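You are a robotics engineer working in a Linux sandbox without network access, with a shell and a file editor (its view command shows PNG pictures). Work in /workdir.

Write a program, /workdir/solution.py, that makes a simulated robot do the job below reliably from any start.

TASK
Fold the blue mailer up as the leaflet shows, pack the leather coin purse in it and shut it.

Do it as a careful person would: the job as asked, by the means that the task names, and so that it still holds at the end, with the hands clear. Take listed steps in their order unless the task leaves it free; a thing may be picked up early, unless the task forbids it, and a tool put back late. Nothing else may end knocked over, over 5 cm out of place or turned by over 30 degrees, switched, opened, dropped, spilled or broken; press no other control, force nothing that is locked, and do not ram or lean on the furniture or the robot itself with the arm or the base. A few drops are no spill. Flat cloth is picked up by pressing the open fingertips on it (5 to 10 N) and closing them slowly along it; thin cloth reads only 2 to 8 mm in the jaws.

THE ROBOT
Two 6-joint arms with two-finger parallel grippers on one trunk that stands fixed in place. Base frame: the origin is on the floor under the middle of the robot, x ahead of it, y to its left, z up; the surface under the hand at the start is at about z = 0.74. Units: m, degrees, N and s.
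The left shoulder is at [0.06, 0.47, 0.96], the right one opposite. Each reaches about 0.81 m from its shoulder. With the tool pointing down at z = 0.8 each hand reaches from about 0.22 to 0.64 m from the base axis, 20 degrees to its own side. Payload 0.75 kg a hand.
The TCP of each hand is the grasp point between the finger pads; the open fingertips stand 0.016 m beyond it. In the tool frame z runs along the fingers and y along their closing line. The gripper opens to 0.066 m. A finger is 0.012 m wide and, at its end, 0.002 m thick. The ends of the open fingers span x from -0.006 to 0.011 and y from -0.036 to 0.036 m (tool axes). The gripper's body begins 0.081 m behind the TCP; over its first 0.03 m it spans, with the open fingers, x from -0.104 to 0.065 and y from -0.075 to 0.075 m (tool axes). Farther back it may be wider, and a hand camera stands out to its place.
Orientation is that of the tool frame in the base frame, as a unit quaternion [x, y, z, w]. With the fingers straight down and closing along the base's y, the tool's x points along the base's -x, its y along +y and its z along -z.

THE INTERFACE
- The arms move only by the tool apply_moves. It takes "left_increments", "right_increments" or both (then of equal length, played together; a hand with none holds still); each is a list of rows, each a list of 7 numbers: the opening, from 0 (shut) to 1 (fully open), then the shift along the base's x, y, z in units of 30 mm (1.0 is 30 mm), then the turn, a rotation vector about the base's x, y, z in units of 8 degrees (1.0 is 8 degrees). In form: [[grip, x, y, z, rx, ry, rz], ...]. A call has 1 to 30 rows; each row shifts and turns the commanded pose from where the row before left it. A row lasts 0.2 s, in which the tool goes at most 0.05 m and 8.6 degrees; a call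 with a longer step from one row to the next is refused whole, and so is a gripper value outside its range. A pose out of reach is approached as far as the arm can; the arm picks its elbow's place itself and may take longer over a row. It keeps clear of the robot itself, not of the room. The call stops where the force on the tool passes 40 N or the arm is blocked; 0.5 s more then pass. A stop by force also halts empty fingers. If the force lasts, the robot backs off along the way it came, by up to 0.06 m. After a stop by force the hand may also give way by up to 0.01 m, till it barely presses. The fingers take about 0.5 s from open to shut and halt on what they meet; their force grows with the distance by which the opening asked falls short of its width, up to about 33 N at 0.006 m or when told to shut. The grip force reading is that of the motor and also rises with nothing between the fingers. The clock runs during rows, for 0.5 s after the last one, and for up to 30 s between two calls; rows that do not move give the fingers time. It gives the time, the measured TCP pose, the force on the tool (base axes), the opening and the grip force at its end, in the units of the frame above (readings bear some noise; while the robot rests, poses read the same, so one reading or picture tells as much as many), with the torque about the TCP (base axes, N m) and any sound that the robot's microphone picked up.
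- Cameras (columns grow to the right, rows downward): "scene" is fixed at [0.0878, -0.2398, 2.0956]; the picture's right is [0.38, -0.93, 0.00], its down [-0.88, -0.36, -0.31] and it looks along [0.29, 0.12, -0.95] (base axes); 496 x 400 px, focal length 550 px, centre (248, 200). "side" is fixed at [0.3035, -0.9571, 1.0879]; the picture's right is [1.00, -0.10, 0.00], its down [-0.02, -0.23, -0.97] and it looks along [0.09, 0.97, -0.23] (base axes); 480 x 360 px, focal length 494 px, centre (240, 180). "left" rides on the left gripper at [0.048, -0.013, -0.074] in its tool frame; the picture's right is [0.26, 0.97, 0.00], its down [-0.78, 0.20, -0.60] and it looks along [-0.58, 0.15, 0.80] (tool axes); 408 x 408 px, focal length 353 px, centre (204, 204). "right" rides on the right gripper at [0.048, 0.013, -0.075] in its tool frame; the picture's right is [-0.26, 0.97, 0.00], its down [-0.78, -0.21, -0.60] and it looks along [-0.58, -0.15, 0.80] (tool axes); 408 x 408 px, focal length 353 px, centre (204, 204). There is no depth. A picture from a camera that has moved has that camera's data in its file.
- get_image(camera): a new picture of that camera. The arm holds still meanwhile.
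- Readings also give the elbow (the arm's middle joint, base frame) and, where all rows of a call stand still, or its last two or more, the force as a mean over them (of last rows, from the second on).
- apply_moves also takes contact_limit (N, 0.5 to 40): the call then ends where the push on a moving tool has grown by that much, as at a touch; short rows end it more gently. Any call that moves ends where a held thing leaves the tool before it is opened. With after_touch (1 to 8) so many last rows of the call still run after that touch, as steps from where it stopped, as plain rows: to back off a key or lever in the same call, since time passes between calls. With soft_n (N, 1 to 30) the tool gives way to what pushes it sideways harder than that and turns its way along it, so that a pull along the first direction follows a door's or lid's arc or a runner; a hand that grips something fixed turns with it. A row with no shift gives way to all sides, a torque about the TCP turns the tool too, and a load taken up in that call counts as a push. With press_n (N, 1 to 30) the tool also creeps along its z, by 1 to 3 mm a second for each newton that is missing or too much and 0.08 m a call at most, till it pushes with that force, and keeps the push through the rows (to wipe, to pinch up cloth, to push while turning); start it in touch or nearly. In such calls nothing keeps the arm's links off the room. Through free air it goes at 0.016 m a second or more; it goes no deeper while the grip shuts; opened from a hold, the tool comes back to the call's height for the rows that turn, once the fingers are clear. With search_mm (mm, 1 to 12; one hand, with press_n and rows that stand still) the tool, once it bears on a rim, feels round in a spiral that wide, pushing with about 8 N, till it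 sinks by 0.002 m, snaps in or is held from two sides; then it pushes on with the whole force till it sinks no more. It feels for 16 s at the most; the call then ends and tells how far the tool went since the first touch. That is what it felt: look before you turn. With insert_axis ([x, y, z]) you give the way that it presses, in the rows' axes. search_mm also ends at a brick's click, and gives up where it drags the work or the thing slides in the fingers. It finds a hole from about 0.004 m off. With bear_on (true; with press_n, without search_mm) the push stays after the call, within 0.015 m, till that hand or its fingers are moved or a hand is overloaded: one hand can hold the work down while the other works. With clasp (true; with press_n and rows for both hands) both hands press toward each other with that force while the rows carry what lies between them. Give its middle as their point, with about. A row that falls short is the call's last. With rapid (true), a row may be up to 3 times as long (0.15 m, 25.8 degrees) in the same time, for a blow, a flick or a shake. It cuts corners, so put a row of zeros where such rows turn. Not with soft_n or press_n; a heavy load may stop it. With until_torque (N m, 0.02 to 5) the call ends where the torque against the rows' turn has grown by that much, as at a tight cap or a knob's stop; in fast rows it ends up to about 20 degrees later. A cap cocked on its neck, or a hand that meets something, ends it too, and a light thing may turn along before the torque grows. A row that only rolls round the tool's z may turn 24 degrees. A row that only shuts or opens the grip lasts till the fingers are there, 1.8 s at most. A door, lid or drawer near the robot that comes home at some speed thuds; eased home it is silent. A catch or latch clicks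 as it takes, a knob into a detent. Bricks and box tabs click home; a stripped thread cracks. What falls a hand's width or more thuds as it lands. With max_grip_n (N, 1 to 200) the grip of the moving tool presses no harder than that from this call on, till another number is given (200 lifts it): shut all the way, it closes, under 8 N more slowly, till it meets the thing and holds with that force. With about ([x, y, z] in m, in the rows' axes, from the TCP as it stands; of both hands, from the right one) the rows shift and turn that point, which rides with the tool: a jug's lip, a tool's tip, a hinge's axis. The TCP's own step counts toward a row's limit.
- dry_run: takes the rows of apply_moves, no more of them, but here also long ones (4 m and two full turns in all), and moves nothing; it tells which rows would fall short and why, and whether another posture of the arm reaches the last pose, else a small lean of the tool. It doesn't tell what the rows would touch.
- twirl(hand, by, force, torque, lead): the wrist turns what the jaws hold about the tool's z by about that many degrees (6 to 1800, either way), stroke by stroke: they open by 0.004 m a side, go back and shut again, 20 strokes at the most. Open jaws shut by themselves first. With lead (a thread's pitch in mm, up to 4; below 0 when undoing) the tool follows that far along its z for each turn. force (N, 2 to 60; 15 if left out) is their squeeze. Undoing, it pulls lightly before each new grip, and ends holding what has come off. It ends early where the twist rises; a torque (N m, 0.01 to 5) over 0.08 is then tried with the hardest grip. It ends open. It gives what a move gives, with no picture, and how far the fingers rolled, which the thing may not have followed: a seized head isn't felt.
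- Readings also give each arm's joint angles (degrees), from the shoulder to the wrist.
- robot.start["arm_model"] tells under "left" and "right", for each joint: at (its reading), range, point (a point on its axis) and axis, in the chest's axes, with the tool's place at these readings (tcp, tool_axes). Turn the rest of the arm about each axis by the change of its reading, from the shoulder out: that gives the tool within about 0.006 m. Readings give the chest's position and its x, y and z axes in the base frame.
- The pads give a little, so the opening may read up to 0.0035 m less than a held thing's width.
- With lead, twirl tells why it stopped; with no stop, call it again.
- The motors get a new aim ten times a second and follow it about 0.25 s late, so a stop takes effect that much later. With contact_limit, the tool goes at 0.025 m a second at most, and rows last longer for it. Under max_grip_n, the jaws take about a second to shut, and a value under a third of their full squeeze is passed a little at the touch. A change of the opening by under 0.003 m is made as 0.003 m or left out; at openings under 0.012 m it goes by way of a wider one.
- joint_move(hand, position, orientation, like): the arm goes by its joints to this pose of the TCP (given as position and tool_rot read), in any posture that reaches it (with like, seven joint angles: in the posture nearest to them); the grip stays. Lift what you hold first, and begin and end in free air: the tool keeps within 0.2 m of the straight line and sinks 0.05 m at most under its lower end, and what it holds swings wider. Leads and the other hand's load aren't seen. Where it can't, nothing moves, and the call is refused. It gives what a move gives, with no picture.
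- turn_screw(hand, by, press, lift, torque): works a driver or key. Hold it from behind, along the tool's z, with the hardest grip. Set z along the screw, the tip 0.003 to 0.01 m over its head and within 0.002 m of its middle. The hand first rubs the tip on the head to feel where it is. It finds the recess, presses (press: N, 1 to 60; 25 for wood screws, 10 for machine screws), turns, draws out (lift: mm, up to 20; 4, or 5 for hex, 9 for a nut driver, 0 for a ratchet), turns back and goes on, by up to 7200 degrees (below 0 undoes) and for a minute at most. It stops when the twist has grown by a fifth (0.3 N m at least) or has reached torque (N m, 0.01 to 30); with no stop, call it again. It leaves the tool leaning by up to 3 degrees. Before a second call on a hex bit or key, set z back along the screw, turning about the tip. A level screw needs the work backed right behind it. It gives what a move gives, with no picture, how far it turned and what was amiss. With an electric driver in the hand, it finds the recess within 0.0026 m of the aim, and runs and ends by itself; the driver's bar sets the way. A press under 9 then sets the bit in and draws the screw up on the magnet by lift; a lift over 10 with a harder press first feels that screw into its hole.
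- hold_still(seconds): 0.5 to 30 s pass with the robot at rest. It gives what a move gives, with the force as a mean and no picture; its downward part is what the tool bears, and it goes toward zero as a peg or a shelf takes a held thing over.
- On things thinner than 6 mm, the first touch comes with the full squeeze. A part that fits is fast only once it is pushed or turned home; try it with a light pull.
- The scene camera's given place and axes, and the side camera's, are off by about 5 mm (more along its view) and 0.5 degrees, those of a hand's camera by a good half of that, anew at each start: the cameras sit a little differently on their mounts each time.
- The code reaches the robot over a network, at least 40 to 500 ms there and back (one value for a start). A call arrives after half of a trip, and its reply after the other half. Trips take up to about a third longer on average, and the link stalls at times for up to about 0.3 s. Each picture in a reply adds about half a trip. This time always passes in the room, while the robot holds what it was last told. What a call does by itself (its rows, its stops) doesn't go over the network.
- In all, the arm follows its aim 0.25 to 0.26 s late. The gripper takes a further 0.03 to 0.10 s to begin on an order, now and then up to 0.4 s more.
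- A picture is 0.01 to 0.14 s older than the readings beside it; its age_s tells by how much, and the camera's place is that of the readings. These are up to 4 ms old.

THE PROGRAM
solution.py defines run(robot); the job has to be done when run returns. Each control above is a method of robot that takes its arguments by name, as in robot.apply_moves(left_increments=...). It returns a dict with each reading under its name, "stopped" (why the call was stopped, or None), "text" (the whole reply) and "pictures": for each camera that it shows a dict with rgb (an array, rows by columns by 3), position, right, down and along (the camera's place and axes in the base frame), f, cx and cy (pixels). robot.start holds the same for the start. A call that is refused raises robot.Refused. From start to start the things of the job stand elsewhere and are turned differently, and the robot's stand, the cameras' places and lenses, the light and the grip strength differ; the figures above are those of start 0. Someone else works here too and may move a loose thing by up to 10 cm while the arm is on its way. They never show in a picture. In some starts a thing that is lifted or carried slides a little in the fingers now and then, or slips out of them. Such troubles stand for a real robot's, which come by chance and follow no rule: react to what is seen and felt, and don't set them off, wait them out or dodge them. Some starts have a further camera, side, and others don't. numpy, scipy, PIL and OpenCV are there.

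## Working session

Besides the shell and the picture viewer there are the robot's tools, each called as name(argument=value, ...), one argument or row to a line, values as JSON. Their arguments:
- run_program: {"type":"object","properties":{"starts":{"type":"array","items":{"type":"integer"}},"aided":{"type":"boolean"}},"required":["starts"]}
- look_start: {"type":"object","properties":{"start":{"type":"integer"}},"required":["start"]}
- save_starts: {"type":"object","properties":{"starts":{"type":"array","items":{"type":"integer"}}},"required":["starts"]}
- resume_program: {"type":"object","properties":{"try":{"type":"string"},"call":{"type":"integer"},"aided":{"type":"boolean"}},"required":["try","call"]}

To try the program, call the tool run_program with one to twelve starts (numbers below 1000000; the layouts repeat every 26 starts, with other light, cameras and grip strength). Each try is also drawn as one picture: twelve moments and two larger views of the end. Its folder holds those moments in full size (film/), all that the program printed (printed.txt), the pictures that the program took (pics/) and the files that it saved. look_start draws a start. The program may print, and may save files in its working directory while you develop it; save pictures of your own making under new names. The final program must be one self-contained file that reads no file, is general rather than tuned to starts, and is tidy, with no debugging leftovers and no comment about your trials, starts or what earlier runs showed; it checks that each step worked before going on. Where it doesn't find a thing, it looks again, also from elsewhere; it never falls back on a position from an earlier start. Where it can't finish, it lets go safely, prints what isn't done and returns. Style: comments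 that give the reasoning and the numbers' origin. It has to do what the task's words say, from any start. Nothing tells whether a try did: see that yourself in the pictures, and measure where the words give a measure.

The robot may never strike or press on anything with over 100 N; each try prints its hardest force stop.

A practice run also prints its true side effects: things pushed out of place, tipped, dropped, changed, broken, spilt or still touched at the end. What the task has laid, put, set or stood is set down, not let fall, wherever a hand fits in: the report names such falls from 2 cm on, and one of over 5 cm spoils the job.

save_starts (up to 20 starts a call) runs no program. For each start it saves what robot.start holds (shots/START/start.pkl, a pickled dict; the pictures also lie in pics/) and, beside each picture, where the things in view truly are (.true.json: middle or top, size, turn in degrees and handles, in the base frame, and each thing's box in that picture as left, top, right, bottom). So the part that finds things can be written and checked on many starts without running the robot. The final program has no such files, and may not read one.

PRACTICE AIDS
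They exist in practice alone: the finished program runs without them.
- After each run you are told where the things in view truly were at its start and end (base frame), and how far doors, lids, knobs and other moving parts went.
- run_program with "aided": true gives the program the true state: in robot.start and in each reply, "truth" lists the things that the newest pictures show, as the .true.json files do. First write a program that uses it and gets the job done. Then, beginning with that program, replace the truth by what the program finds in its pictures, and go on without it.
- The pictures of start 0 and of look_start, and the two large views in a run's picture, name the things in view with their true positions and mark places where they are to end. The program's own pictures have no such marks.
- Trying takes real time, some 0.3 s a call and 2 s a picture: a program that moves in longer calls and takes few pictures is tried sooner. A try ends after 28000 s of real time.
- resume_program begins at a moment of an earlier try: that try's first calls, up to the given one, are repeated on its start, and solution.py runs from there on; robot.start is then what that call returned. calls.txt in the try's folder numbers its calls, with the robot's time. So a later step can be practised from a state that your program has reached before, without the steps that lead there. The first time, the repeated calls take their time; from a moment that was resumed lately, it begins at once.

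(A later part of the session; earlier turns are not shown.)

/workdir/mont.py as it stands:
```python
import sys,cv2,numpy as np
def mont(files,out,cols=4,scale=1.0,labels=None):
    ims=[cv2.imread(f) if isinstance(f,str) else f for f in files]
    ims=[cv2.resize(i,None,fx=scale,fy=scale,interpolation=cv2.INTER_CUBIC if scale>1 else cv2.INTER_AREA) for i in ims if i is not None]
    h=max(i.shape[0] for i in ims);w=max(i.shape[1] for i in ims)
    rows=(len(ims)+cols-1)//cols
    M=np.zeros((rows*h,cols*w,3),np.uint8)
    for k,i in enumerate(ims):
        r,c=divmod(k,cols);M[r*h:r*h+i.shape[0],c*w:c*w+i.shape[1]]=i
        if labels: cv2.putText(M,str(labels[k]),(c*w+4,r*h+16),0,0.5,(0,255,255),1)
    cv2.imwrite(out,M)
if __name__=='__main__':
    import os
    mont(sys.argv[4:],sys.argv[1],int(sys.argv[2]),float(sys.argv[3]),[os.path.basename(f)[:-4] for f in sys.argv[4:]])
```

View /workdir/v/a.png

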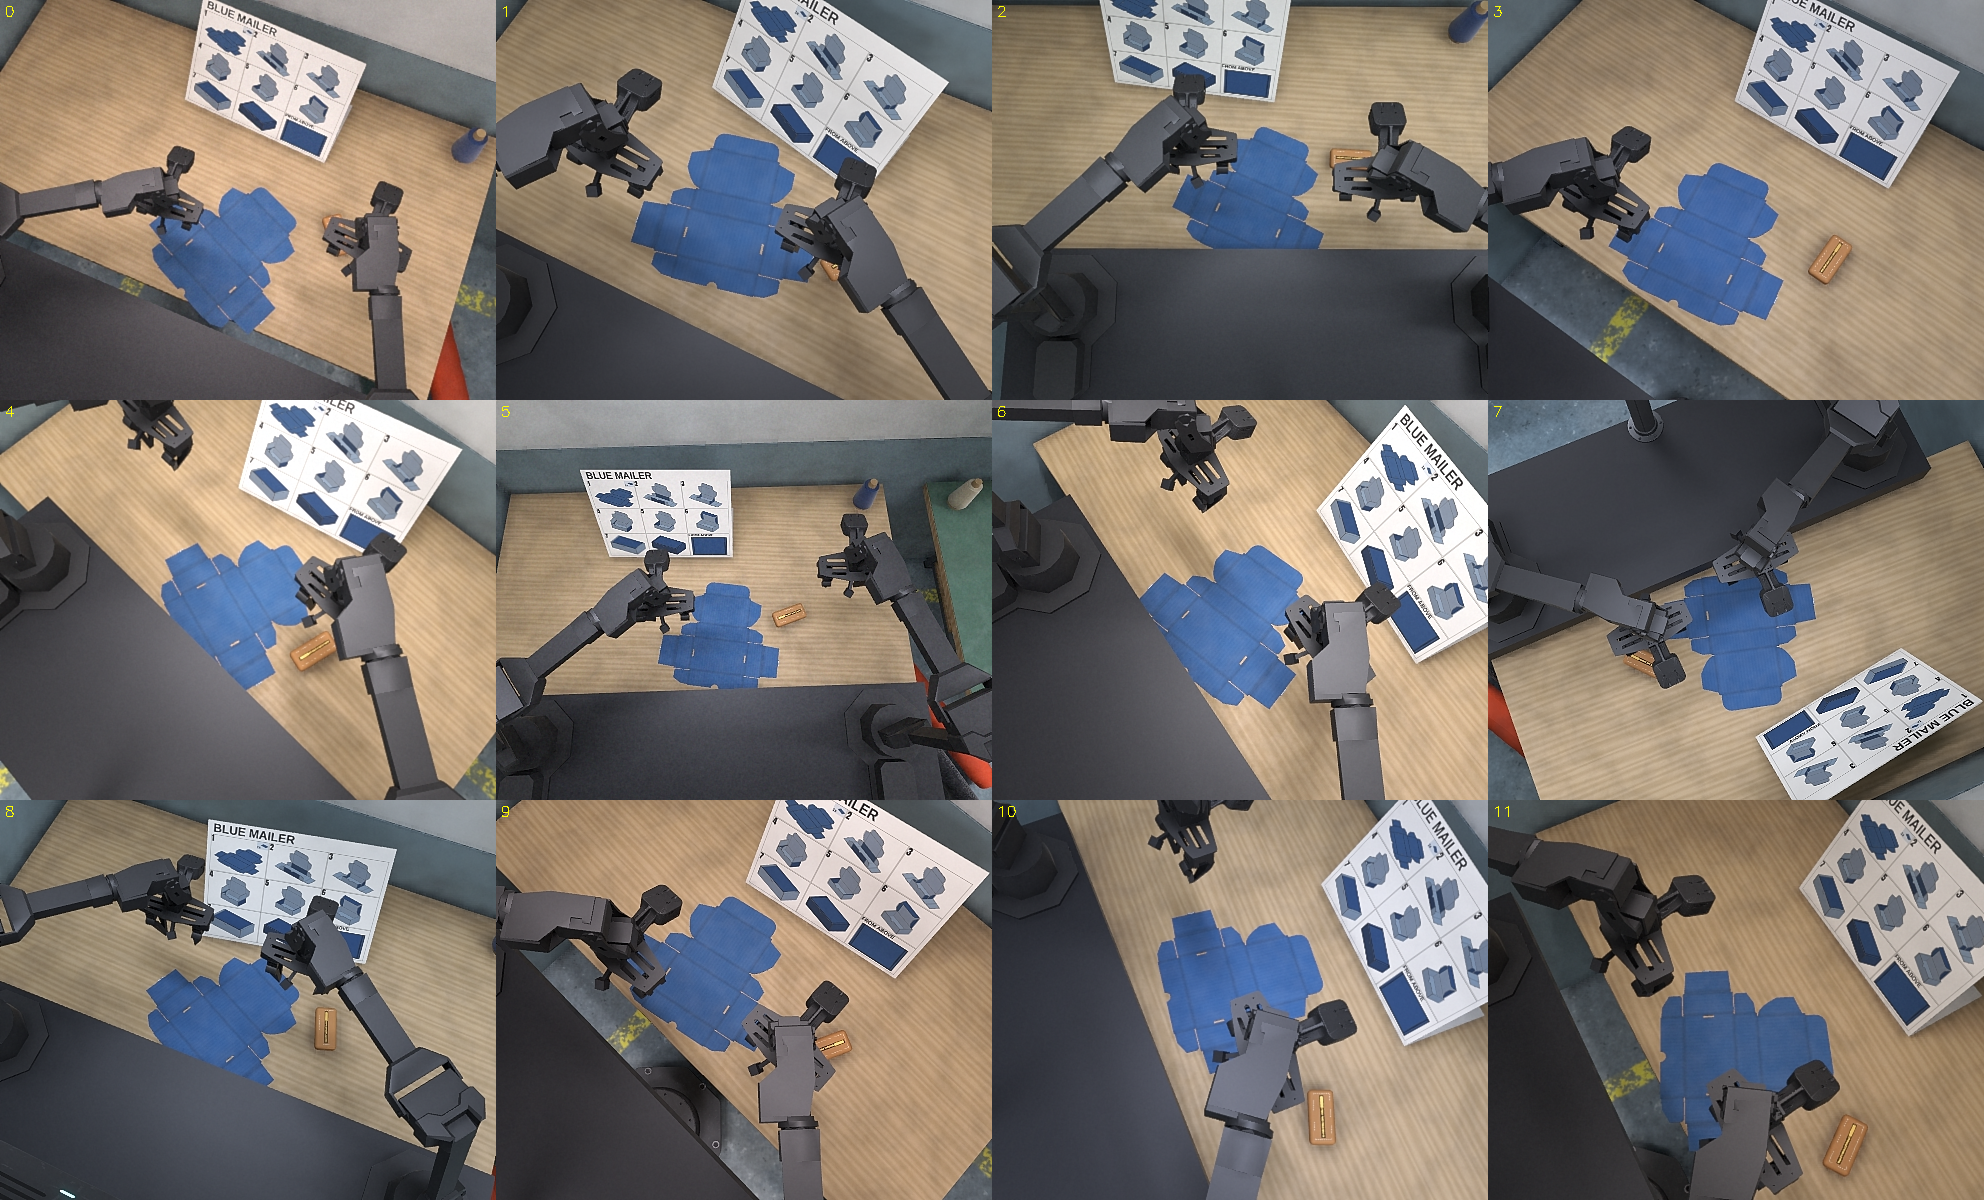

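View /workdir/v/c.png

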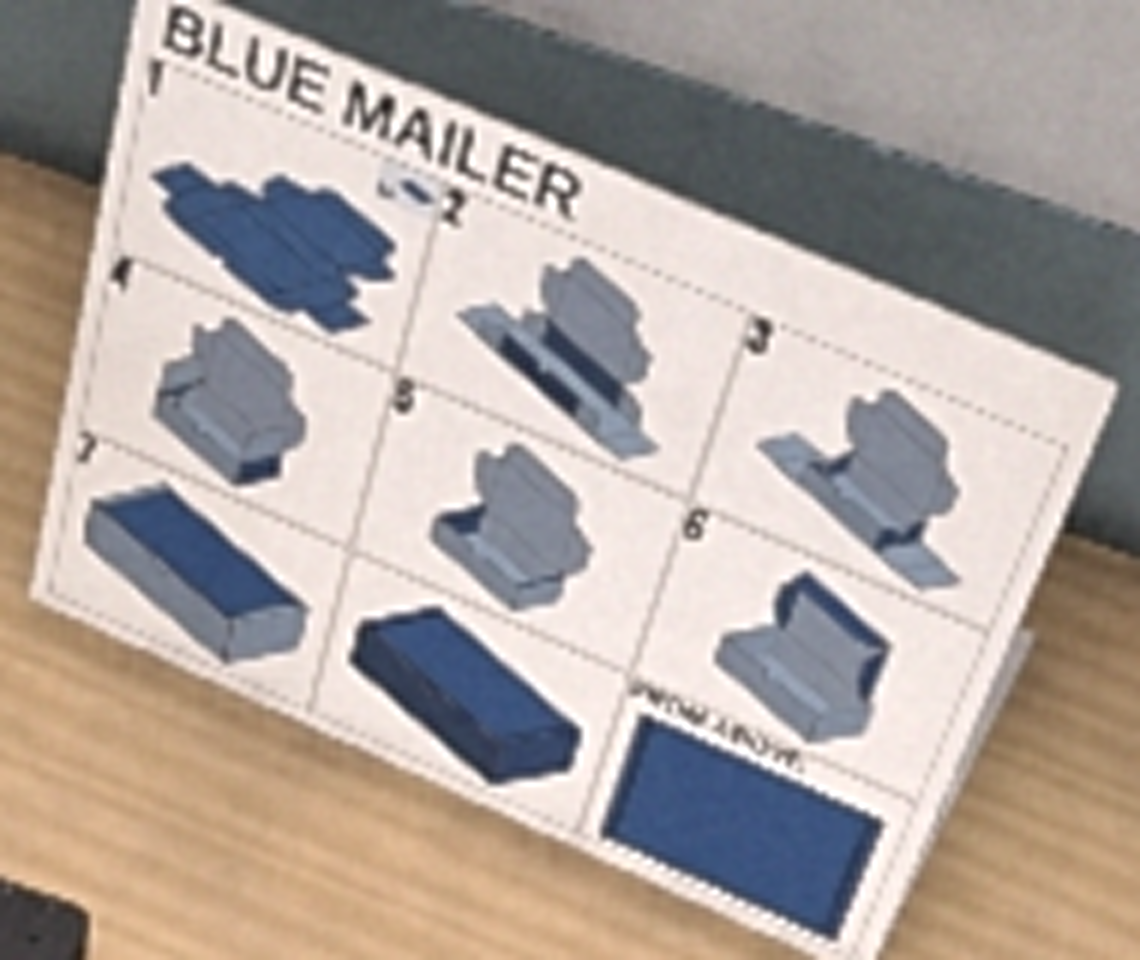

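View /workdir/v/d.png

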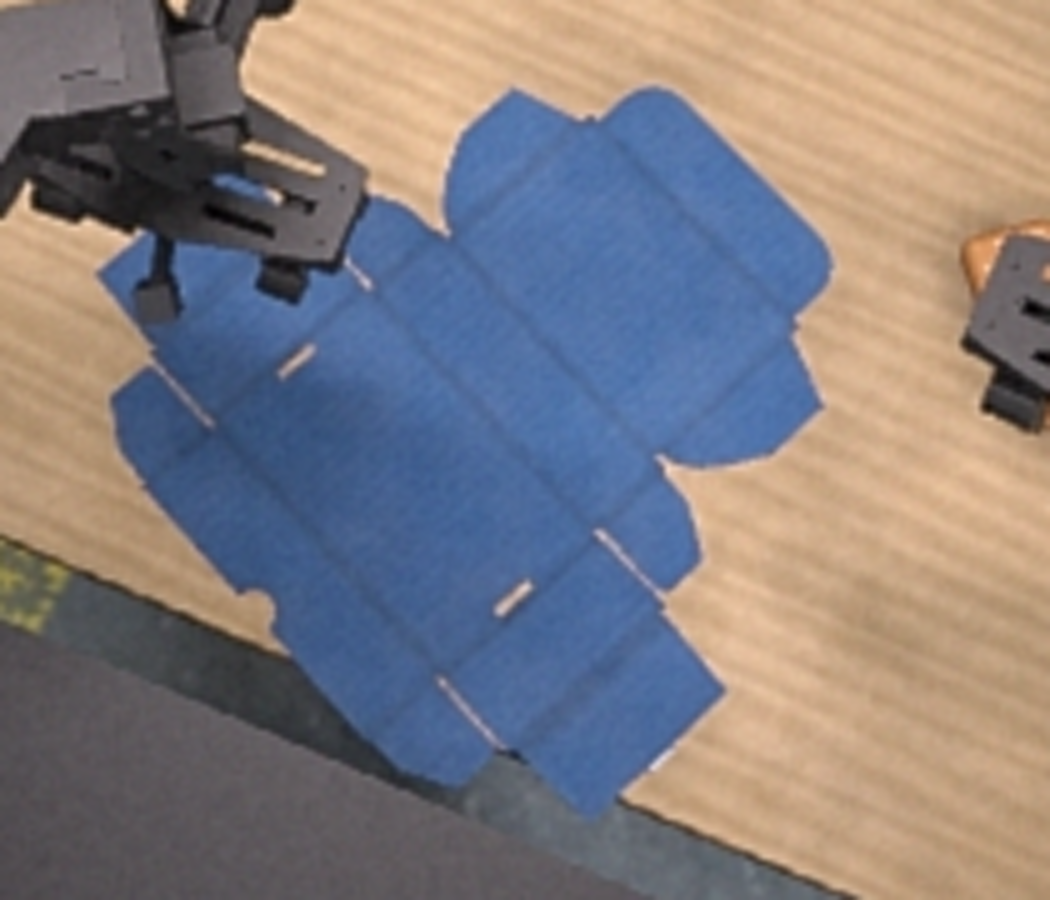

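View /workdir/v/b.png

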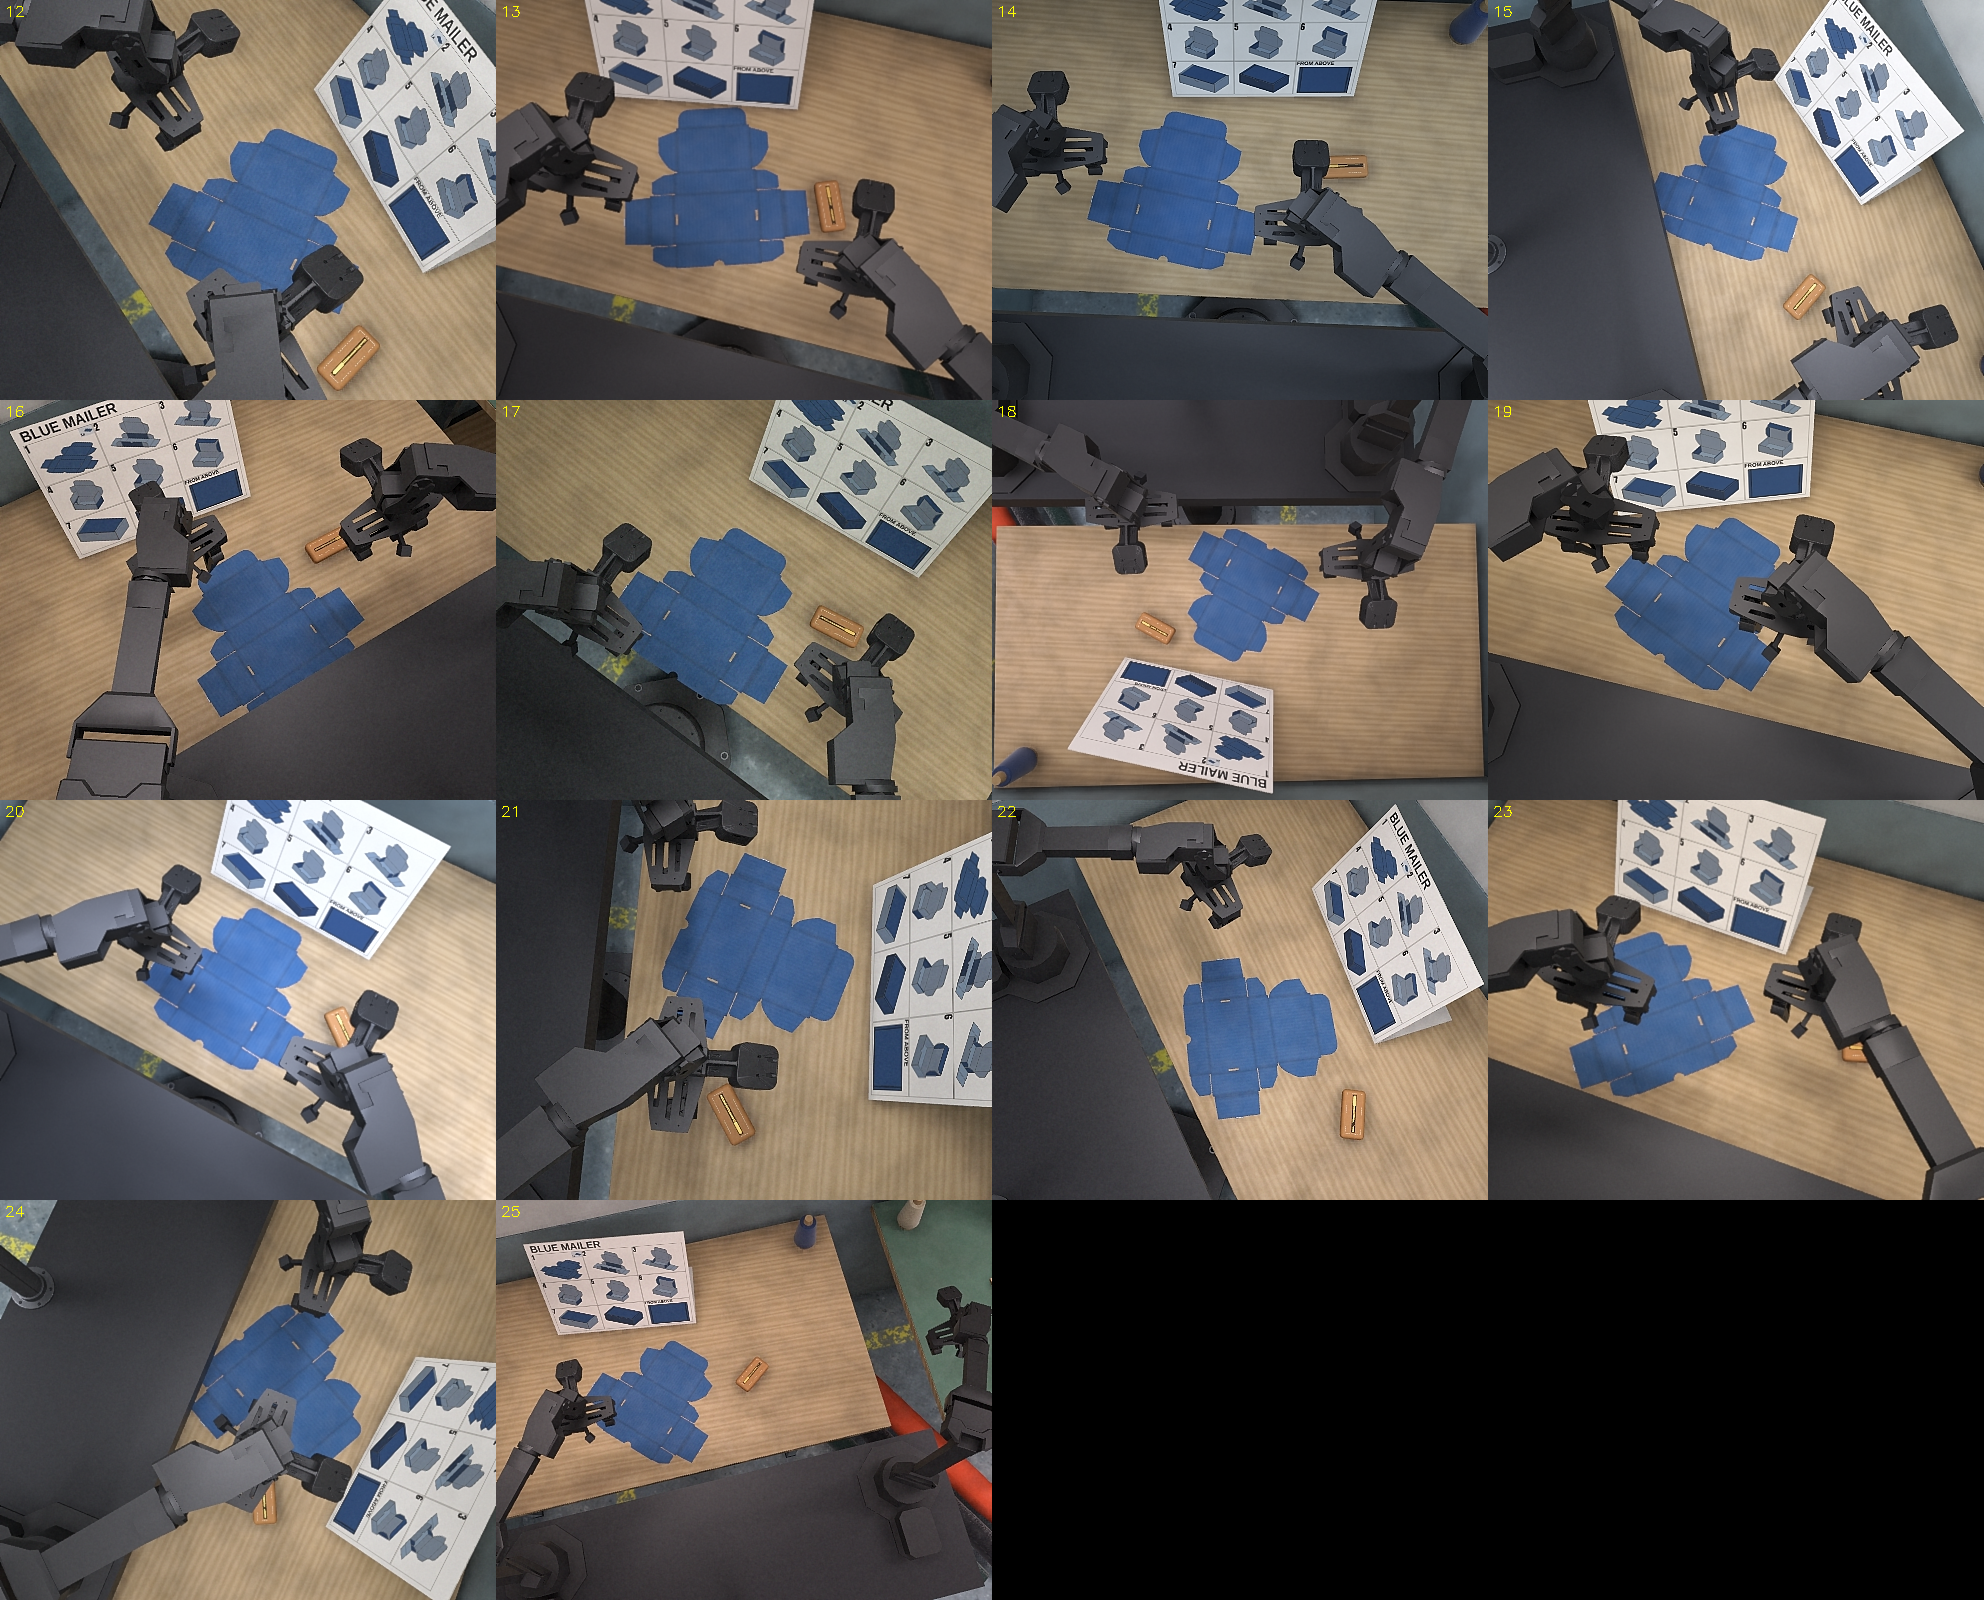

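```bash
cd /workdir; cat > tr.py <<'E'
import json,glob,pickle,numpy as np
def truth(i):
    T={}
    for f in glob.glob(f'shots/{i}/pics/*.true.json'):
        for t in json.load(open(f))['things']: T[t['name']]=t
    return T
if __name__=='__main__':
  for i in range(26):
    T=truth(i); d=pickle.load(open(f'shots/{i}/start.pkl','rb'))
    m=T['blue mailer'];p=T.get('leather coin purse',{})
    print(i,m['centre'],m['size'],m['yaw'],'|',p.get('centre'),p.get('size'),p.get('yaw'),'|',T['blue mailer inside']['size'],d['chest position'],list(d['pictures']),d['arm_model']['left']['point'][1],len(T))
  names=set()
  for i in range(26): names|=set(truth(i))
  print(names)
E
python3 tr.py
```

```text
0 [0.323, -0.042, 0.741] [0.174, 0.102, 0.002] -115.0 | [0.514, -0.305, 0.752] [0.104, 0.05, 0.024] 37.0 | [0.132, 0.076] [-0.0001, -0.0001, 0.9602] ['scene', 'right', 'left', 'side'] [0.06, 0.47, 0.0] 16
1 [0.356, 0.167, 0.741] [0.174, 0.102, 0.002] -78.0 | [0.426, -0.078, 0.752] [0.104, 0.05, 0.024] -35.0 | [0.132, 0.076] [0.0, -0.0001, 0.9599] ['scene', 'right', 'left', 'side'] [0.06, 0.47, 0.0] 16
2 [0.253, 0.078, 0.741] [0.174, 0.102, 0.002] -114.0 | [0.406, -0.181, 0.752] [0.104, 0.05, 0.024] -93.0 | [0.132, 0.076] [0.0001, -0.0002, 0.96] ['scene', 'right', 'left', 'side'] [0.06, 0.47, 0.0] 16
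3 [0.441, 0.15, 0.741] [0.174, 0.102, 0.002] -82.0 | [0.605, -0.085, 0.752] [0.104, 0.05, 0.024] -3.0 | [0.132, 0.076] [-0.0001, 0.0001, 0.96] ['scene', 'right', 'left', 'side'] [0.06, 0.47, 0.0] 16
4 [0.264, 0.137, 0.741] [0.174, 0.102, 0.002] -106.0 | [0.351, -0.083, 0.752] [0.104, 0.05, 0.024] 165.0 | [0.132, 0.076] [-0.0001, 0.0, 0.9599] ['scene', 'right', 'left', 'side'] [0.06, 0.47, 0.0] 16
5 [0.28, -0.02, 0.741] [0.174, 0.102, 0.002] -99.0 | [0.401, -0.249, 0.752] [0.104, 0.05, 0.024] 108.0 | [0.132, 0.076] [0.0001, 0.0001, 0.96] ['scene', 'right', 'left', 'side'] [0.06, 0.47, 0.0] 16
6 [0.267, 0.173, 0.741] [0.174, 0.102, 0.002] -74.0 | [0.417, -0.061, 0.752] [0.104, 0.05, 0.024] 106.0 | [0.132, 0.076] [0.0, -0.0, 0.9601] ['scene', 'right', 'left', 'side'] [0.06, 0.47, 0.0] 16
7 [0.302, 0.035, 0.741] [0.174, 0.102, 0.002] -106.0 | [0.328, -0.228, 0.752] [0.104, 0.05, 0.024] -138.0 | [0.132, 0.076] [0.0001, 0.0, 0.9602] ['scene', 'right', 'left', 'side'] [0.06, 0.47, 0.0] 16
8 [0.266, 0.067, 0.741] [0.174, 0.102, 0.002] -118.0 | [0.379, -0.189, 0.752] [0.104, 0.05, 0.024] 18.0 | [0.132, 0.076] [-0.0001, 0.0002, 0.96] ['scene', 'right', 'left', 'side'] [0.06, 0.47, 0.0] 16
9 [0.394, 0.106, 0.741] [0.174, 0.102, 0.002] -79.0 | [0.502, -0.195, 0.752] [0.104, 0.05, 0.024] -26.0 | [0.132, 0.076] [0.0002, 0.0001, 0.9601] ['scene', 'right', 'left', 'side'] [0.06, 0.47, 0.0] 16
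10 [0.329, 0.111, 0.741] [0.174, 0.102, 0.002] -99.0 | [0.419, -0.232, 0.752] [0.104, 0.05, 0.024] 66.0 | [0.132, 0.076] [0.0001, -0.0001, 0.9601] ['scene', 'right', 'left', 'side'] [0.06, 0.47, 0.0] 16
11 [0.384, 0.115, 0.741] [0.174, 0.102, 0.002] -116.0 | [0.515, -0.164, 0.752] [0.104, 0.05, 0.024] 33.0 | [0.132, 0.076] [0.0001, 0.0001, 0.9599] ['scene', 'right', 'left', 'side'] [0.06, 0.47, 0.0] 16
12 [0.422, 0.101, 0.741] [0.174, 0.102, 0.002] -62.0 | [0.433, -0.148, 0.752] [0.104, 0.05, 0.024] -172.0 | [0.132, 0.076] [0.0001, -0.0, 0.96] ['scene', 'right', 'left', 'side'] [0.06, 0.47, 0.0] 16
13 [0.418, 0.1, 0.741] [0.174, 0.102, 0.002] -73.0 | [0.492, -0.118, 0.752] [0.104, 0.05, 0.024] 21.0 | [0.132, 0.076] [0.0002, -0.0001, 0.96] ['scene', 'right', 'left', 'side'] [0.06, 0.47, 0.0] 16
14 [0.391, 0.17, 0.741] [0.174, 0.102, 0.002] -100.0 | [0.518, -0.207, 0.752] [0.104, 0.05, 0.024] 94.0 | [0.132, 0.076] [0.0001, 0.0001, 0.96] ['scene', 'right', 'left', 'side'] [0.06, 0.47, 0.0] 16
15 [0.32, -0.02, 0.741] [0.174, 0.102, 0.002] -35.0 | [0.449, -0.276, 0.752] [0.104, 0.05, 0.024] 31.0 | [0.132, 0.076] [-0.0001, -0.0001, 0.9601] ['scene', 'right', 'left', 'side'] [0.06, 0.47, 0.0] 16
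16 [0.262, 0.115, 0.741] [0.174, 0.102, 0.002] -86.0 | [0.414, -0.101, 0.752] [0.104, 0.05, 0.024] -91.0 | [0.132, 0.076] [0.0, -0.0, 0.96] ['scene', 'right', 'left', 'side'] [0.06, 0.47, 0.0] 16
17 [0.351, 0.014, 0.741] [0.174, 0.102, 0.002] -87.0 | [0.529, -0.206, 0.752] [0.104, 0.05, 0.024] -82.0 | [0.132, 0.076] [-0.0001, -0.0, 0.9599] ['scene', 'right', 'left', 'side'] [0.06, 0.47, 0.0] 16
18 [0.368, 0.188, 0.741] [0.174, 0.102, 0.002] -119.0 | [0.51, -0.087, 0.752] [0.104, 0.05, 0.024] -119.0 | [0.132, 0.076] [0.0001, -0.0, 0.9601] ['scene', 'right', 'left', 'side'] [0.06, 0.47, 0.0] 16
19 [0.339, 0.137, 0.741] [0.174, 0.102, 0.002] -112.0 | [0.385, -0.12, 0.752] [0.104, 0.05, 0.024] 37.0 | [0.132, 0.076] [-0.0, 0.0001, 0.96] ['scene', 'right', 'left', 'side'] [0.06, 0.47, 0.0] 16
20 [0.383, 0.064, 0.741] [0.174, 0.102, 0.002] -94.0 | [0.456, -0.198, 0.752] [0.104, 0.05, 0.024] 50.0 | [0.132, 0.076] [-0.0, -0.0001, 0.96] ['scene', 'right', 'left', 'side'] [0.06, 0.47, 0.0] 16
21 [0.407, 0.065, 0.741] [0.174, 0.102, 0.002] -110.0 | [0.43, -0.26, 0.752] [0.104, 0.05, 0.024] -58.0 | [0.132, 0.076] [0.0, 0.0, 0.9601] ['scene', 'right', 'left', 'side'] [0.06, 0.47, 0.0] 16
22 [0.364, 0.147, 0.741] [0.174, 0.102, 0.002] -110.0 | [0.52, -0.135, 0.752] [0.104, 0.05, 0.024] 56.0 | [0.132, 0.076] [-0.0, 0.0, 0.9599] ['scene', 'right', 'left', 'side'] [0.06, 0.47, 0.0] 16
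23 [0.348, 0.063, 0.741] [0.174, 0.102, 0.002] -48.0 | [0.449, -0.341, 0.752] [0.104, 0.05, 0.024] 106.0 | [0.132, 0.076] [-0.0001, 0.0, 0.9601] ['scene', 'right', 'left', 'side'] [0.06, 0.47, 0.0] 16
24 [0.294, 0.042, 0.741] [0.174, 0.102, 0.002] -118.0 | [0.389, -0.223, 0.752] [0.104, 0.05, 0.024] 115.0 | [0.132, 0.076] [0.0, 0.0001, 0.96] ['scene', 'right', 'left', 'side'] [0.06, 0.47, 0.0] 16
25 [0.414, 0.159, 0.741] [0.174, 0.102, 0.002] -134.0 | [0.464, -0.171, 0.752] [0.104, 0.05, 0.024] 128.0 | [0.132, 0.076] [-0.0002, -0.0, 0.96] ['scene', 'right', 'left', 'side'] [0.06, 0.47, 0.0] 16
{'blue mailer left front ear', 'blue mailer left back ear', 'blue mailer right front ear', 'blue mailer', 'blue mailer right inner wall', 'blue mailer back wall', 'blue mailer inside', 'blue mailer right wall top', 'blue mailer left wall top', 'blue mailer right outer wall', 'blue mailer lid', 'leather coin purse', 'blue mailer left lid wing', 'blue mailer right back ear', 'mailer leaflet', 'blue mailer left inner wall', 'blue mailer left outer wall', 'blue mailer front wall', 'blue mailer right lid wing', 'blue mailer tuck flap'}
```

```bash
cd /workdir; cat > geo0.py <<'E'
from tr import *
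import collections
acc=collections.defaultdict(list)
for i in range(26):
    T=truth(i); m=T['blue mailer']
    # better yaw from parts
    a=np.array(T['blue mailer left outer wall']['centre'])-np.array(T['blue mailer right outer wall']['centre']) if 'blue mailer right outer wall' in T and 'blue mailer left outer wall' in T else None
    y=np.radians(m['yaw']) if a is None else np.arctan2(-a[1],-a[0])
    R=np.array([[np.cos(y),np.sin(y),0],[-np.sin(y),np.cos(y),0],[0,0,1]]);c=np.array(m['centre'])
    for n,t in T.items():
        if 'mailer' not in n or 'leaflet' in n: continue
        for k in('centre','pivot','top'):
            if k in t: acc[n,k].append(R@(np.array(t[k])-c)*1000)
        if 'handles' in t: acc[n,'handle'].append(R@(np.array(t['handles'][0])-c)*1000)
        if 'axis' in t: acc[n,'axis'].append(R@(np.array(t['axis'])))
        if 'shut_open' in t: acc[n,'so'].append(t['shut_open'])
    if 'mailer leaflet' in T:
        t=T['mailer leaflet'];print(i,t, (R@(np.array(t['centre'])-c)*1000).round())
for k in sorted(acc): print(k,len(acc[k]),np.mean(acc[k],0).round(1))
E
python3 geo0.py
```

```text
8 {'name': 'mailer leaflet', 'centre': [0.638, -0.001, 0.873], 'size': [0.42, 0.193, 0.265], 'yaw': -79.0, 'tilt': 0, 'foot_top_z': [0.74, 1.005], 'box': [0, 159, 196, 408]} [-115.  360.  132.]
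('blue mailer', 'centre') 26 [0. 0. 0.]
('blue mailer back wall', 'axis') 26 [1. 0. 0.]
('blue mailer back wall', 'centre') 26 [ 0.1 75.1  0. ]
('blue mailer back wall', 'pivot') 26 [ 0.1 51.2  0. ]
('blue mailer back wall', 'so') 26 [90.  0.]
('blue mailer front wall', 'axis') 23 [-1. -0.  0.]
('blue mailer front wall', 'centre') 23 [  0.1 -74.7   0. ]
('blue mailer front wall', 'pivot') 23 [  0.  -51.3   0. ]
('blue mailer front wall', 'so') 23 [90.  0.]
('blue mailer inside', 'top') 26 [0.1 4.  1. ]
('blue mailer left back ear', 'axis') 25 [-0.  1.  0.]
('blue mailer left back ear', 'centre') 25 [-106.    73.4    0. ]
('blue mailer left back ear', 'handle') 25 [-123.4   69.6    0. ]
('blue mailer left back ear', 'pivot') 25 [-84.1  75.6   0. ]
('blue mailer left back ear', 'so') 25 [90.  0.]
('blue mailer left front ear', 'axis') 24 [-0.  1.  0.]
('blue mailer left front ear', 'centre') 24 [-106.1  -73.5    0. ]
('blue mailer left front ear', 'handle') 24 [-123.2  -69.6    0. ]
('blue mailer left front ear', 'pivot') 24 [-84.1 -75.6   0. ]
('blue mailer left front ear', 'so') 24 [90.  0.]
('blue mailer left inner wall', 'axis') 25 [-0.  1.  0.]
('blue mailer left inner wall', 'centre') 25 [-163.3   -0.     0. ]
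('blue mailer left inner wall', 'handle') 25 [-178.9    0.     0. ]
('blue mailer left inner wall', 'pivot') 25 [-140.2    0.     0. ]
('blue mailer left inner wall', 'so') 25 [90.  0.]
('blue mailer left lid wing', 'axis') 16 [-0.  1.  0.]
('blue mailer left lid wing', 'centre') 16 [-94.2 150.3   0. ]
('blue mailer left lid wing', 'handle') 16 [-108.1  161.4    0. ]
('blue mailer left lid wing', 'pivot') 16 [-77.1 147.4   0. ]
('blue mailer left lid wing', 'so') 16 [90.  0.]
('blue mailer left outer wall', 'axis') 26 [-0.  1.  0.]
('blue mailer left outer wall', 'centre') 26 [-1.108e+02 -1.000e-01  0.000e+00]
('blue mailer left outer wall', 'pivot') 26 [-87.  -0.   0.]
('blue mailer left outer wall', 'so') 26 [90.  0.]
('blue mailer left wall top', 'axis') 26 [-0.  1.  0.]
('blue mailer left wall top', 'centre') 26 [-1.375e+02 -1.000e-01  0.000e+00]
('blue mailer left wall top', 'pivot') 26 [-1.345e+02 -1.000e-01  0.000e+00]
('blue mailer left wall top', 'so') 26 [90.  0.]
('blue mailer lid', 'axis') 16 [1. 0. 0.]
('blue mailer lid', 'centre') 16 [1.000e-01 1.486e+02 0.000e+00]
('blue mailer lid', 'pivot') 16 [ 0.2 98.6  0. ]
('blue mailer lid', 'so') 16 [90.  0.]
('blue mailer right back ear', 'axis') 25 [ 0. -1.  0.]
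('blue mailer right back ear', 'centre') 25 [106.1  73.4   0. ]
('blue mailer right back ear', 'handle') 25 [123.5  69.6   0. ]
('blue mailer right back ear', 'pivot') 25 [84.2 75.7  0. ]
('blue mailer right back ear', 'so') 25 [90.  0.]
('blue mailer right front ear', 'axis') 19 [-0. -1.  0.]
('blue mailer right front ear', 'centre') 19 [106.2 -73.6   0. ]
('blue mailer right front ear', 'handle') 19 [123.4 -69.8   0. ]
('blue mailer right front ear', 'pivot') 19 [ 84.3 -75.6   0. ]
('blue mailer right front ear', 'so') 19 [90.  0.]
('blue mailer right inner wall', 'axis') 19 [-0. -1.  0.]
('blue mailer right inner wall', 'centre') 19 [163.4  -0.    0. ]
('blue mailer right inner wall', 'handle') 19 [ 1.791e+02 -1.000e-01  0.000e+00]
('blue mailer right inner wall', 'pivot') 19 [140.3  -0.2   0. ]
('blue mailer right inner wall', 'so') 19 [90.  0.]
('blue mailer right lid wing', 'axis') 15 [ 0. -1.  0.]
('blue mailer right lid wing', 'centre') 15 [ 94.1 150.3   0. ]
('blue mailer right lid wing', 'handle') 15 [108.3 161.6   0. ]
('blue mailer right lid wing', 'pivot') 15 [ 77.2 147.5   0. ]
('blue mailer right lid wing', 'so') 15 [90.  0.]
('blue mailer right outer wall', 'axis') 25 [-0. -1.  0.]
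('blue mailer right outer wall', 'centre') 25 [111.  -0.   0.]
('blue mailer right outer wall', 'pivot') 25 [87.1 -0.2  0. ]
('blue mailer right outer wall', 'so') 25 [90.  0.]
('blue mailer right wall top', 'axis') 21 [-0. -1.  0.]
('blue mailer right wall top', 'centre') 21 [ 1.378e+02 -1.000e-01  0.000e+00]
('blue mailer right wall top', 'pivot') 21 [ 1.347e+02 -1.000e-01  0.000e+00]
('blue mailer right wall top', 'so') 21 [90.  0.]
('blue mailer tuck flap', 'axis') 6 [1. 0. 0.]
('blue mailer tuck flap', 'centre') 6 [  0.  218.7   0. ]
('blue mailer tuck flap', 'handle') 6 [1.000e-01 2.314e+02 0.000e+00]
('blue mailer tuck flap', 'pivot') 6 [  0.  198.4   0. ]
('blue mailer tuck flap', 'so') 6 [90.  0.]
```

```bash
cd /workdir; python3 -c "import mujoco; print(mujoco.__version__)"; python3 - <<'E'
import importlib.metadata as m
print(sorted((d.metadata['Name'],d.version) for d in m.distributions()))
E
which gcc g++ cc
python3 -c "
from mont import *
mont([f'shots/{i}/pics/000_side.png' for i in range(12)],'v/a.png',4,1,list(range(12)))
"
```

```text
3.10.0
[('PyOpenGL', '3.1.10'), ('absl-py', '2.2.2'), ('etils', '1.12.0'), ('fsspec', '2024.12.0'), ('glfw', '2.10.0'), ('importlib_resources', '6.4.4'), ('mujoco', '3.10.0'), ('numpy', '2.3.5'), ('opencv-python-headless', '4.12.0.88'), ('pillow', '12.3.0'), ('scipy', '1.16.1'), ('typing_extensions', '4.15.0'), ('zipp', '3.21.0')]which: no gcc in (/usr/local/sbin:/usr/local/bin:/usr/sbin:/usr/bin:/sbin:/bin)
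which: no g++ in (/usr/local/sbin:/usr/local/bin:/usr/sbin:/usr/bin:/sbin:/bin)
which: no cc in (/usr/local/sbin:/usr/local/bin:/usr/sbin:/usr/bin:/sbin:/bin)
```

View /workdir/v/a.png

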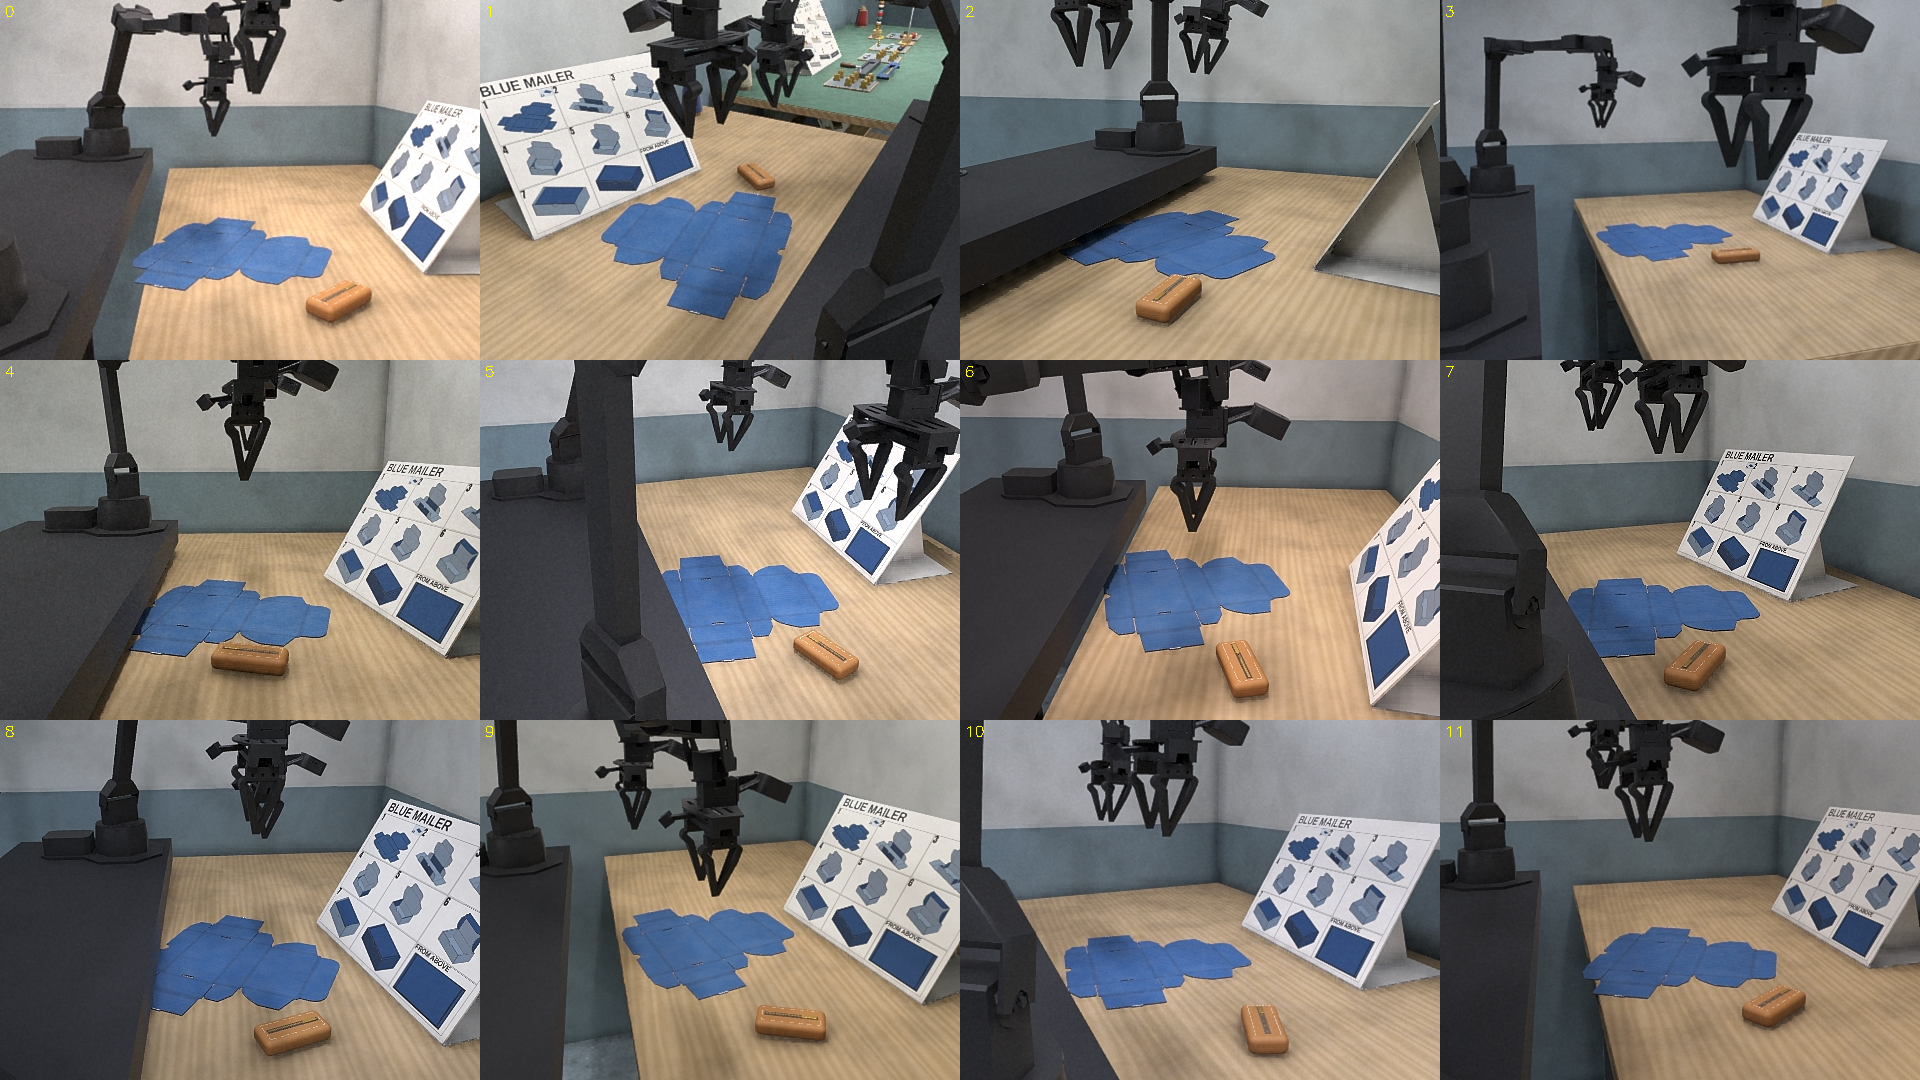

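```bash
cd /workdir; cat > solution.py <<'E'
import numpy as np, time, os
from scipy.spatial.transform import Rotation as Rot
DOWN=Rot.from_quat([0,1,0,0])
def run(robot):
    S={'r':robot.start}
    print(os.getcwd(), [k for k in robot.start], dir(robot))
    def pose(h):
        r=S['r'];return np.array(r[h+'_position']),Rot.from_quat(r[h+'_tool_rot'])
    def go(h,p,R,g=1.0,step=0.03):
        p0,R0=pose(h)
        d=np.array(p)-p0; rv=(R*R0.inv()).as_rotvec(degrees=True)
        n=int(max(1,np.ceil(np.linalg.norm(d)/step),np.ceil(np.linalg.norm(rv)/7)))
        rows=[[g,*(d/n/0.03),*(rv/n/8)]]*n
        r=robot.apply_moves(**{h+'_increments':[list(map(float,x)) for x in rows]});S['r']=r
        p1,R1=pose(h)
        print(h,'want',np.round(p,4),'got',p1,'rot err',(R1*R.inv()).as_rotvec(degrees=True).round(1),r['stopped'],r[h+'_wrist_force'],list(r['pictures']))
        return r
    r=go('right',[0.35,-0.35,1.0],DOWN)
    print(r['text']);print([k for k in r])
    for i in range(3):
        r=robot.apply_moves(right_increments=[[1,0,0,0,0,0,0]]);print(r['right_position'],r['right_tool_rot'],r['time_s'])
    for i in range(4):
        r=robot.apply_moves(right_increments=[[1,0,0,-1/30,0,0,0]]);print(r['right_position'],r['right_tool_rot'],r['time_s'])
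    for i in range(4):
        r=robot.apply_moves(right_increments=[[1,0,2/30,0,0,0,0]]);print(r['right_position'],r['right_tool_rot'],r['time_s'])
    S['r']=r
    go('left',[0.36,0.15,1.0],Rot.from_euler('y',30,degrees=True)*DOWN)
    r=robot.get_image(camera='left');print(r['text']);print([k for k in r]);print({k:v for k,v in r['pictures']['left'].items() if k!='rgb'})
    go('left',[0.40,0.15,0.88],Rot.from_euler('y',30,degrees=True)*DOWN)
    robot.get_image(camera='left')
    go('left',[0.42,0.2,0.86],Rot.from_euler('y',30,degrees=True)*DOWN,g=0)
    robot.get_image(camera='left');robot.get_image(camera='side')
    go('left',[0.5,0.1,1.0],Rot.from_euler('y',-20,degrees=True)*DOWN,g=1)
    robot.get_image(camera='left')
    go('left',[0.52,0.1,0.9],Rot.from_euler('y',-20,degrees=True)*DOWN,g=1)
    robot.get_image(camera='left')
E
```

```text
(no output)
```

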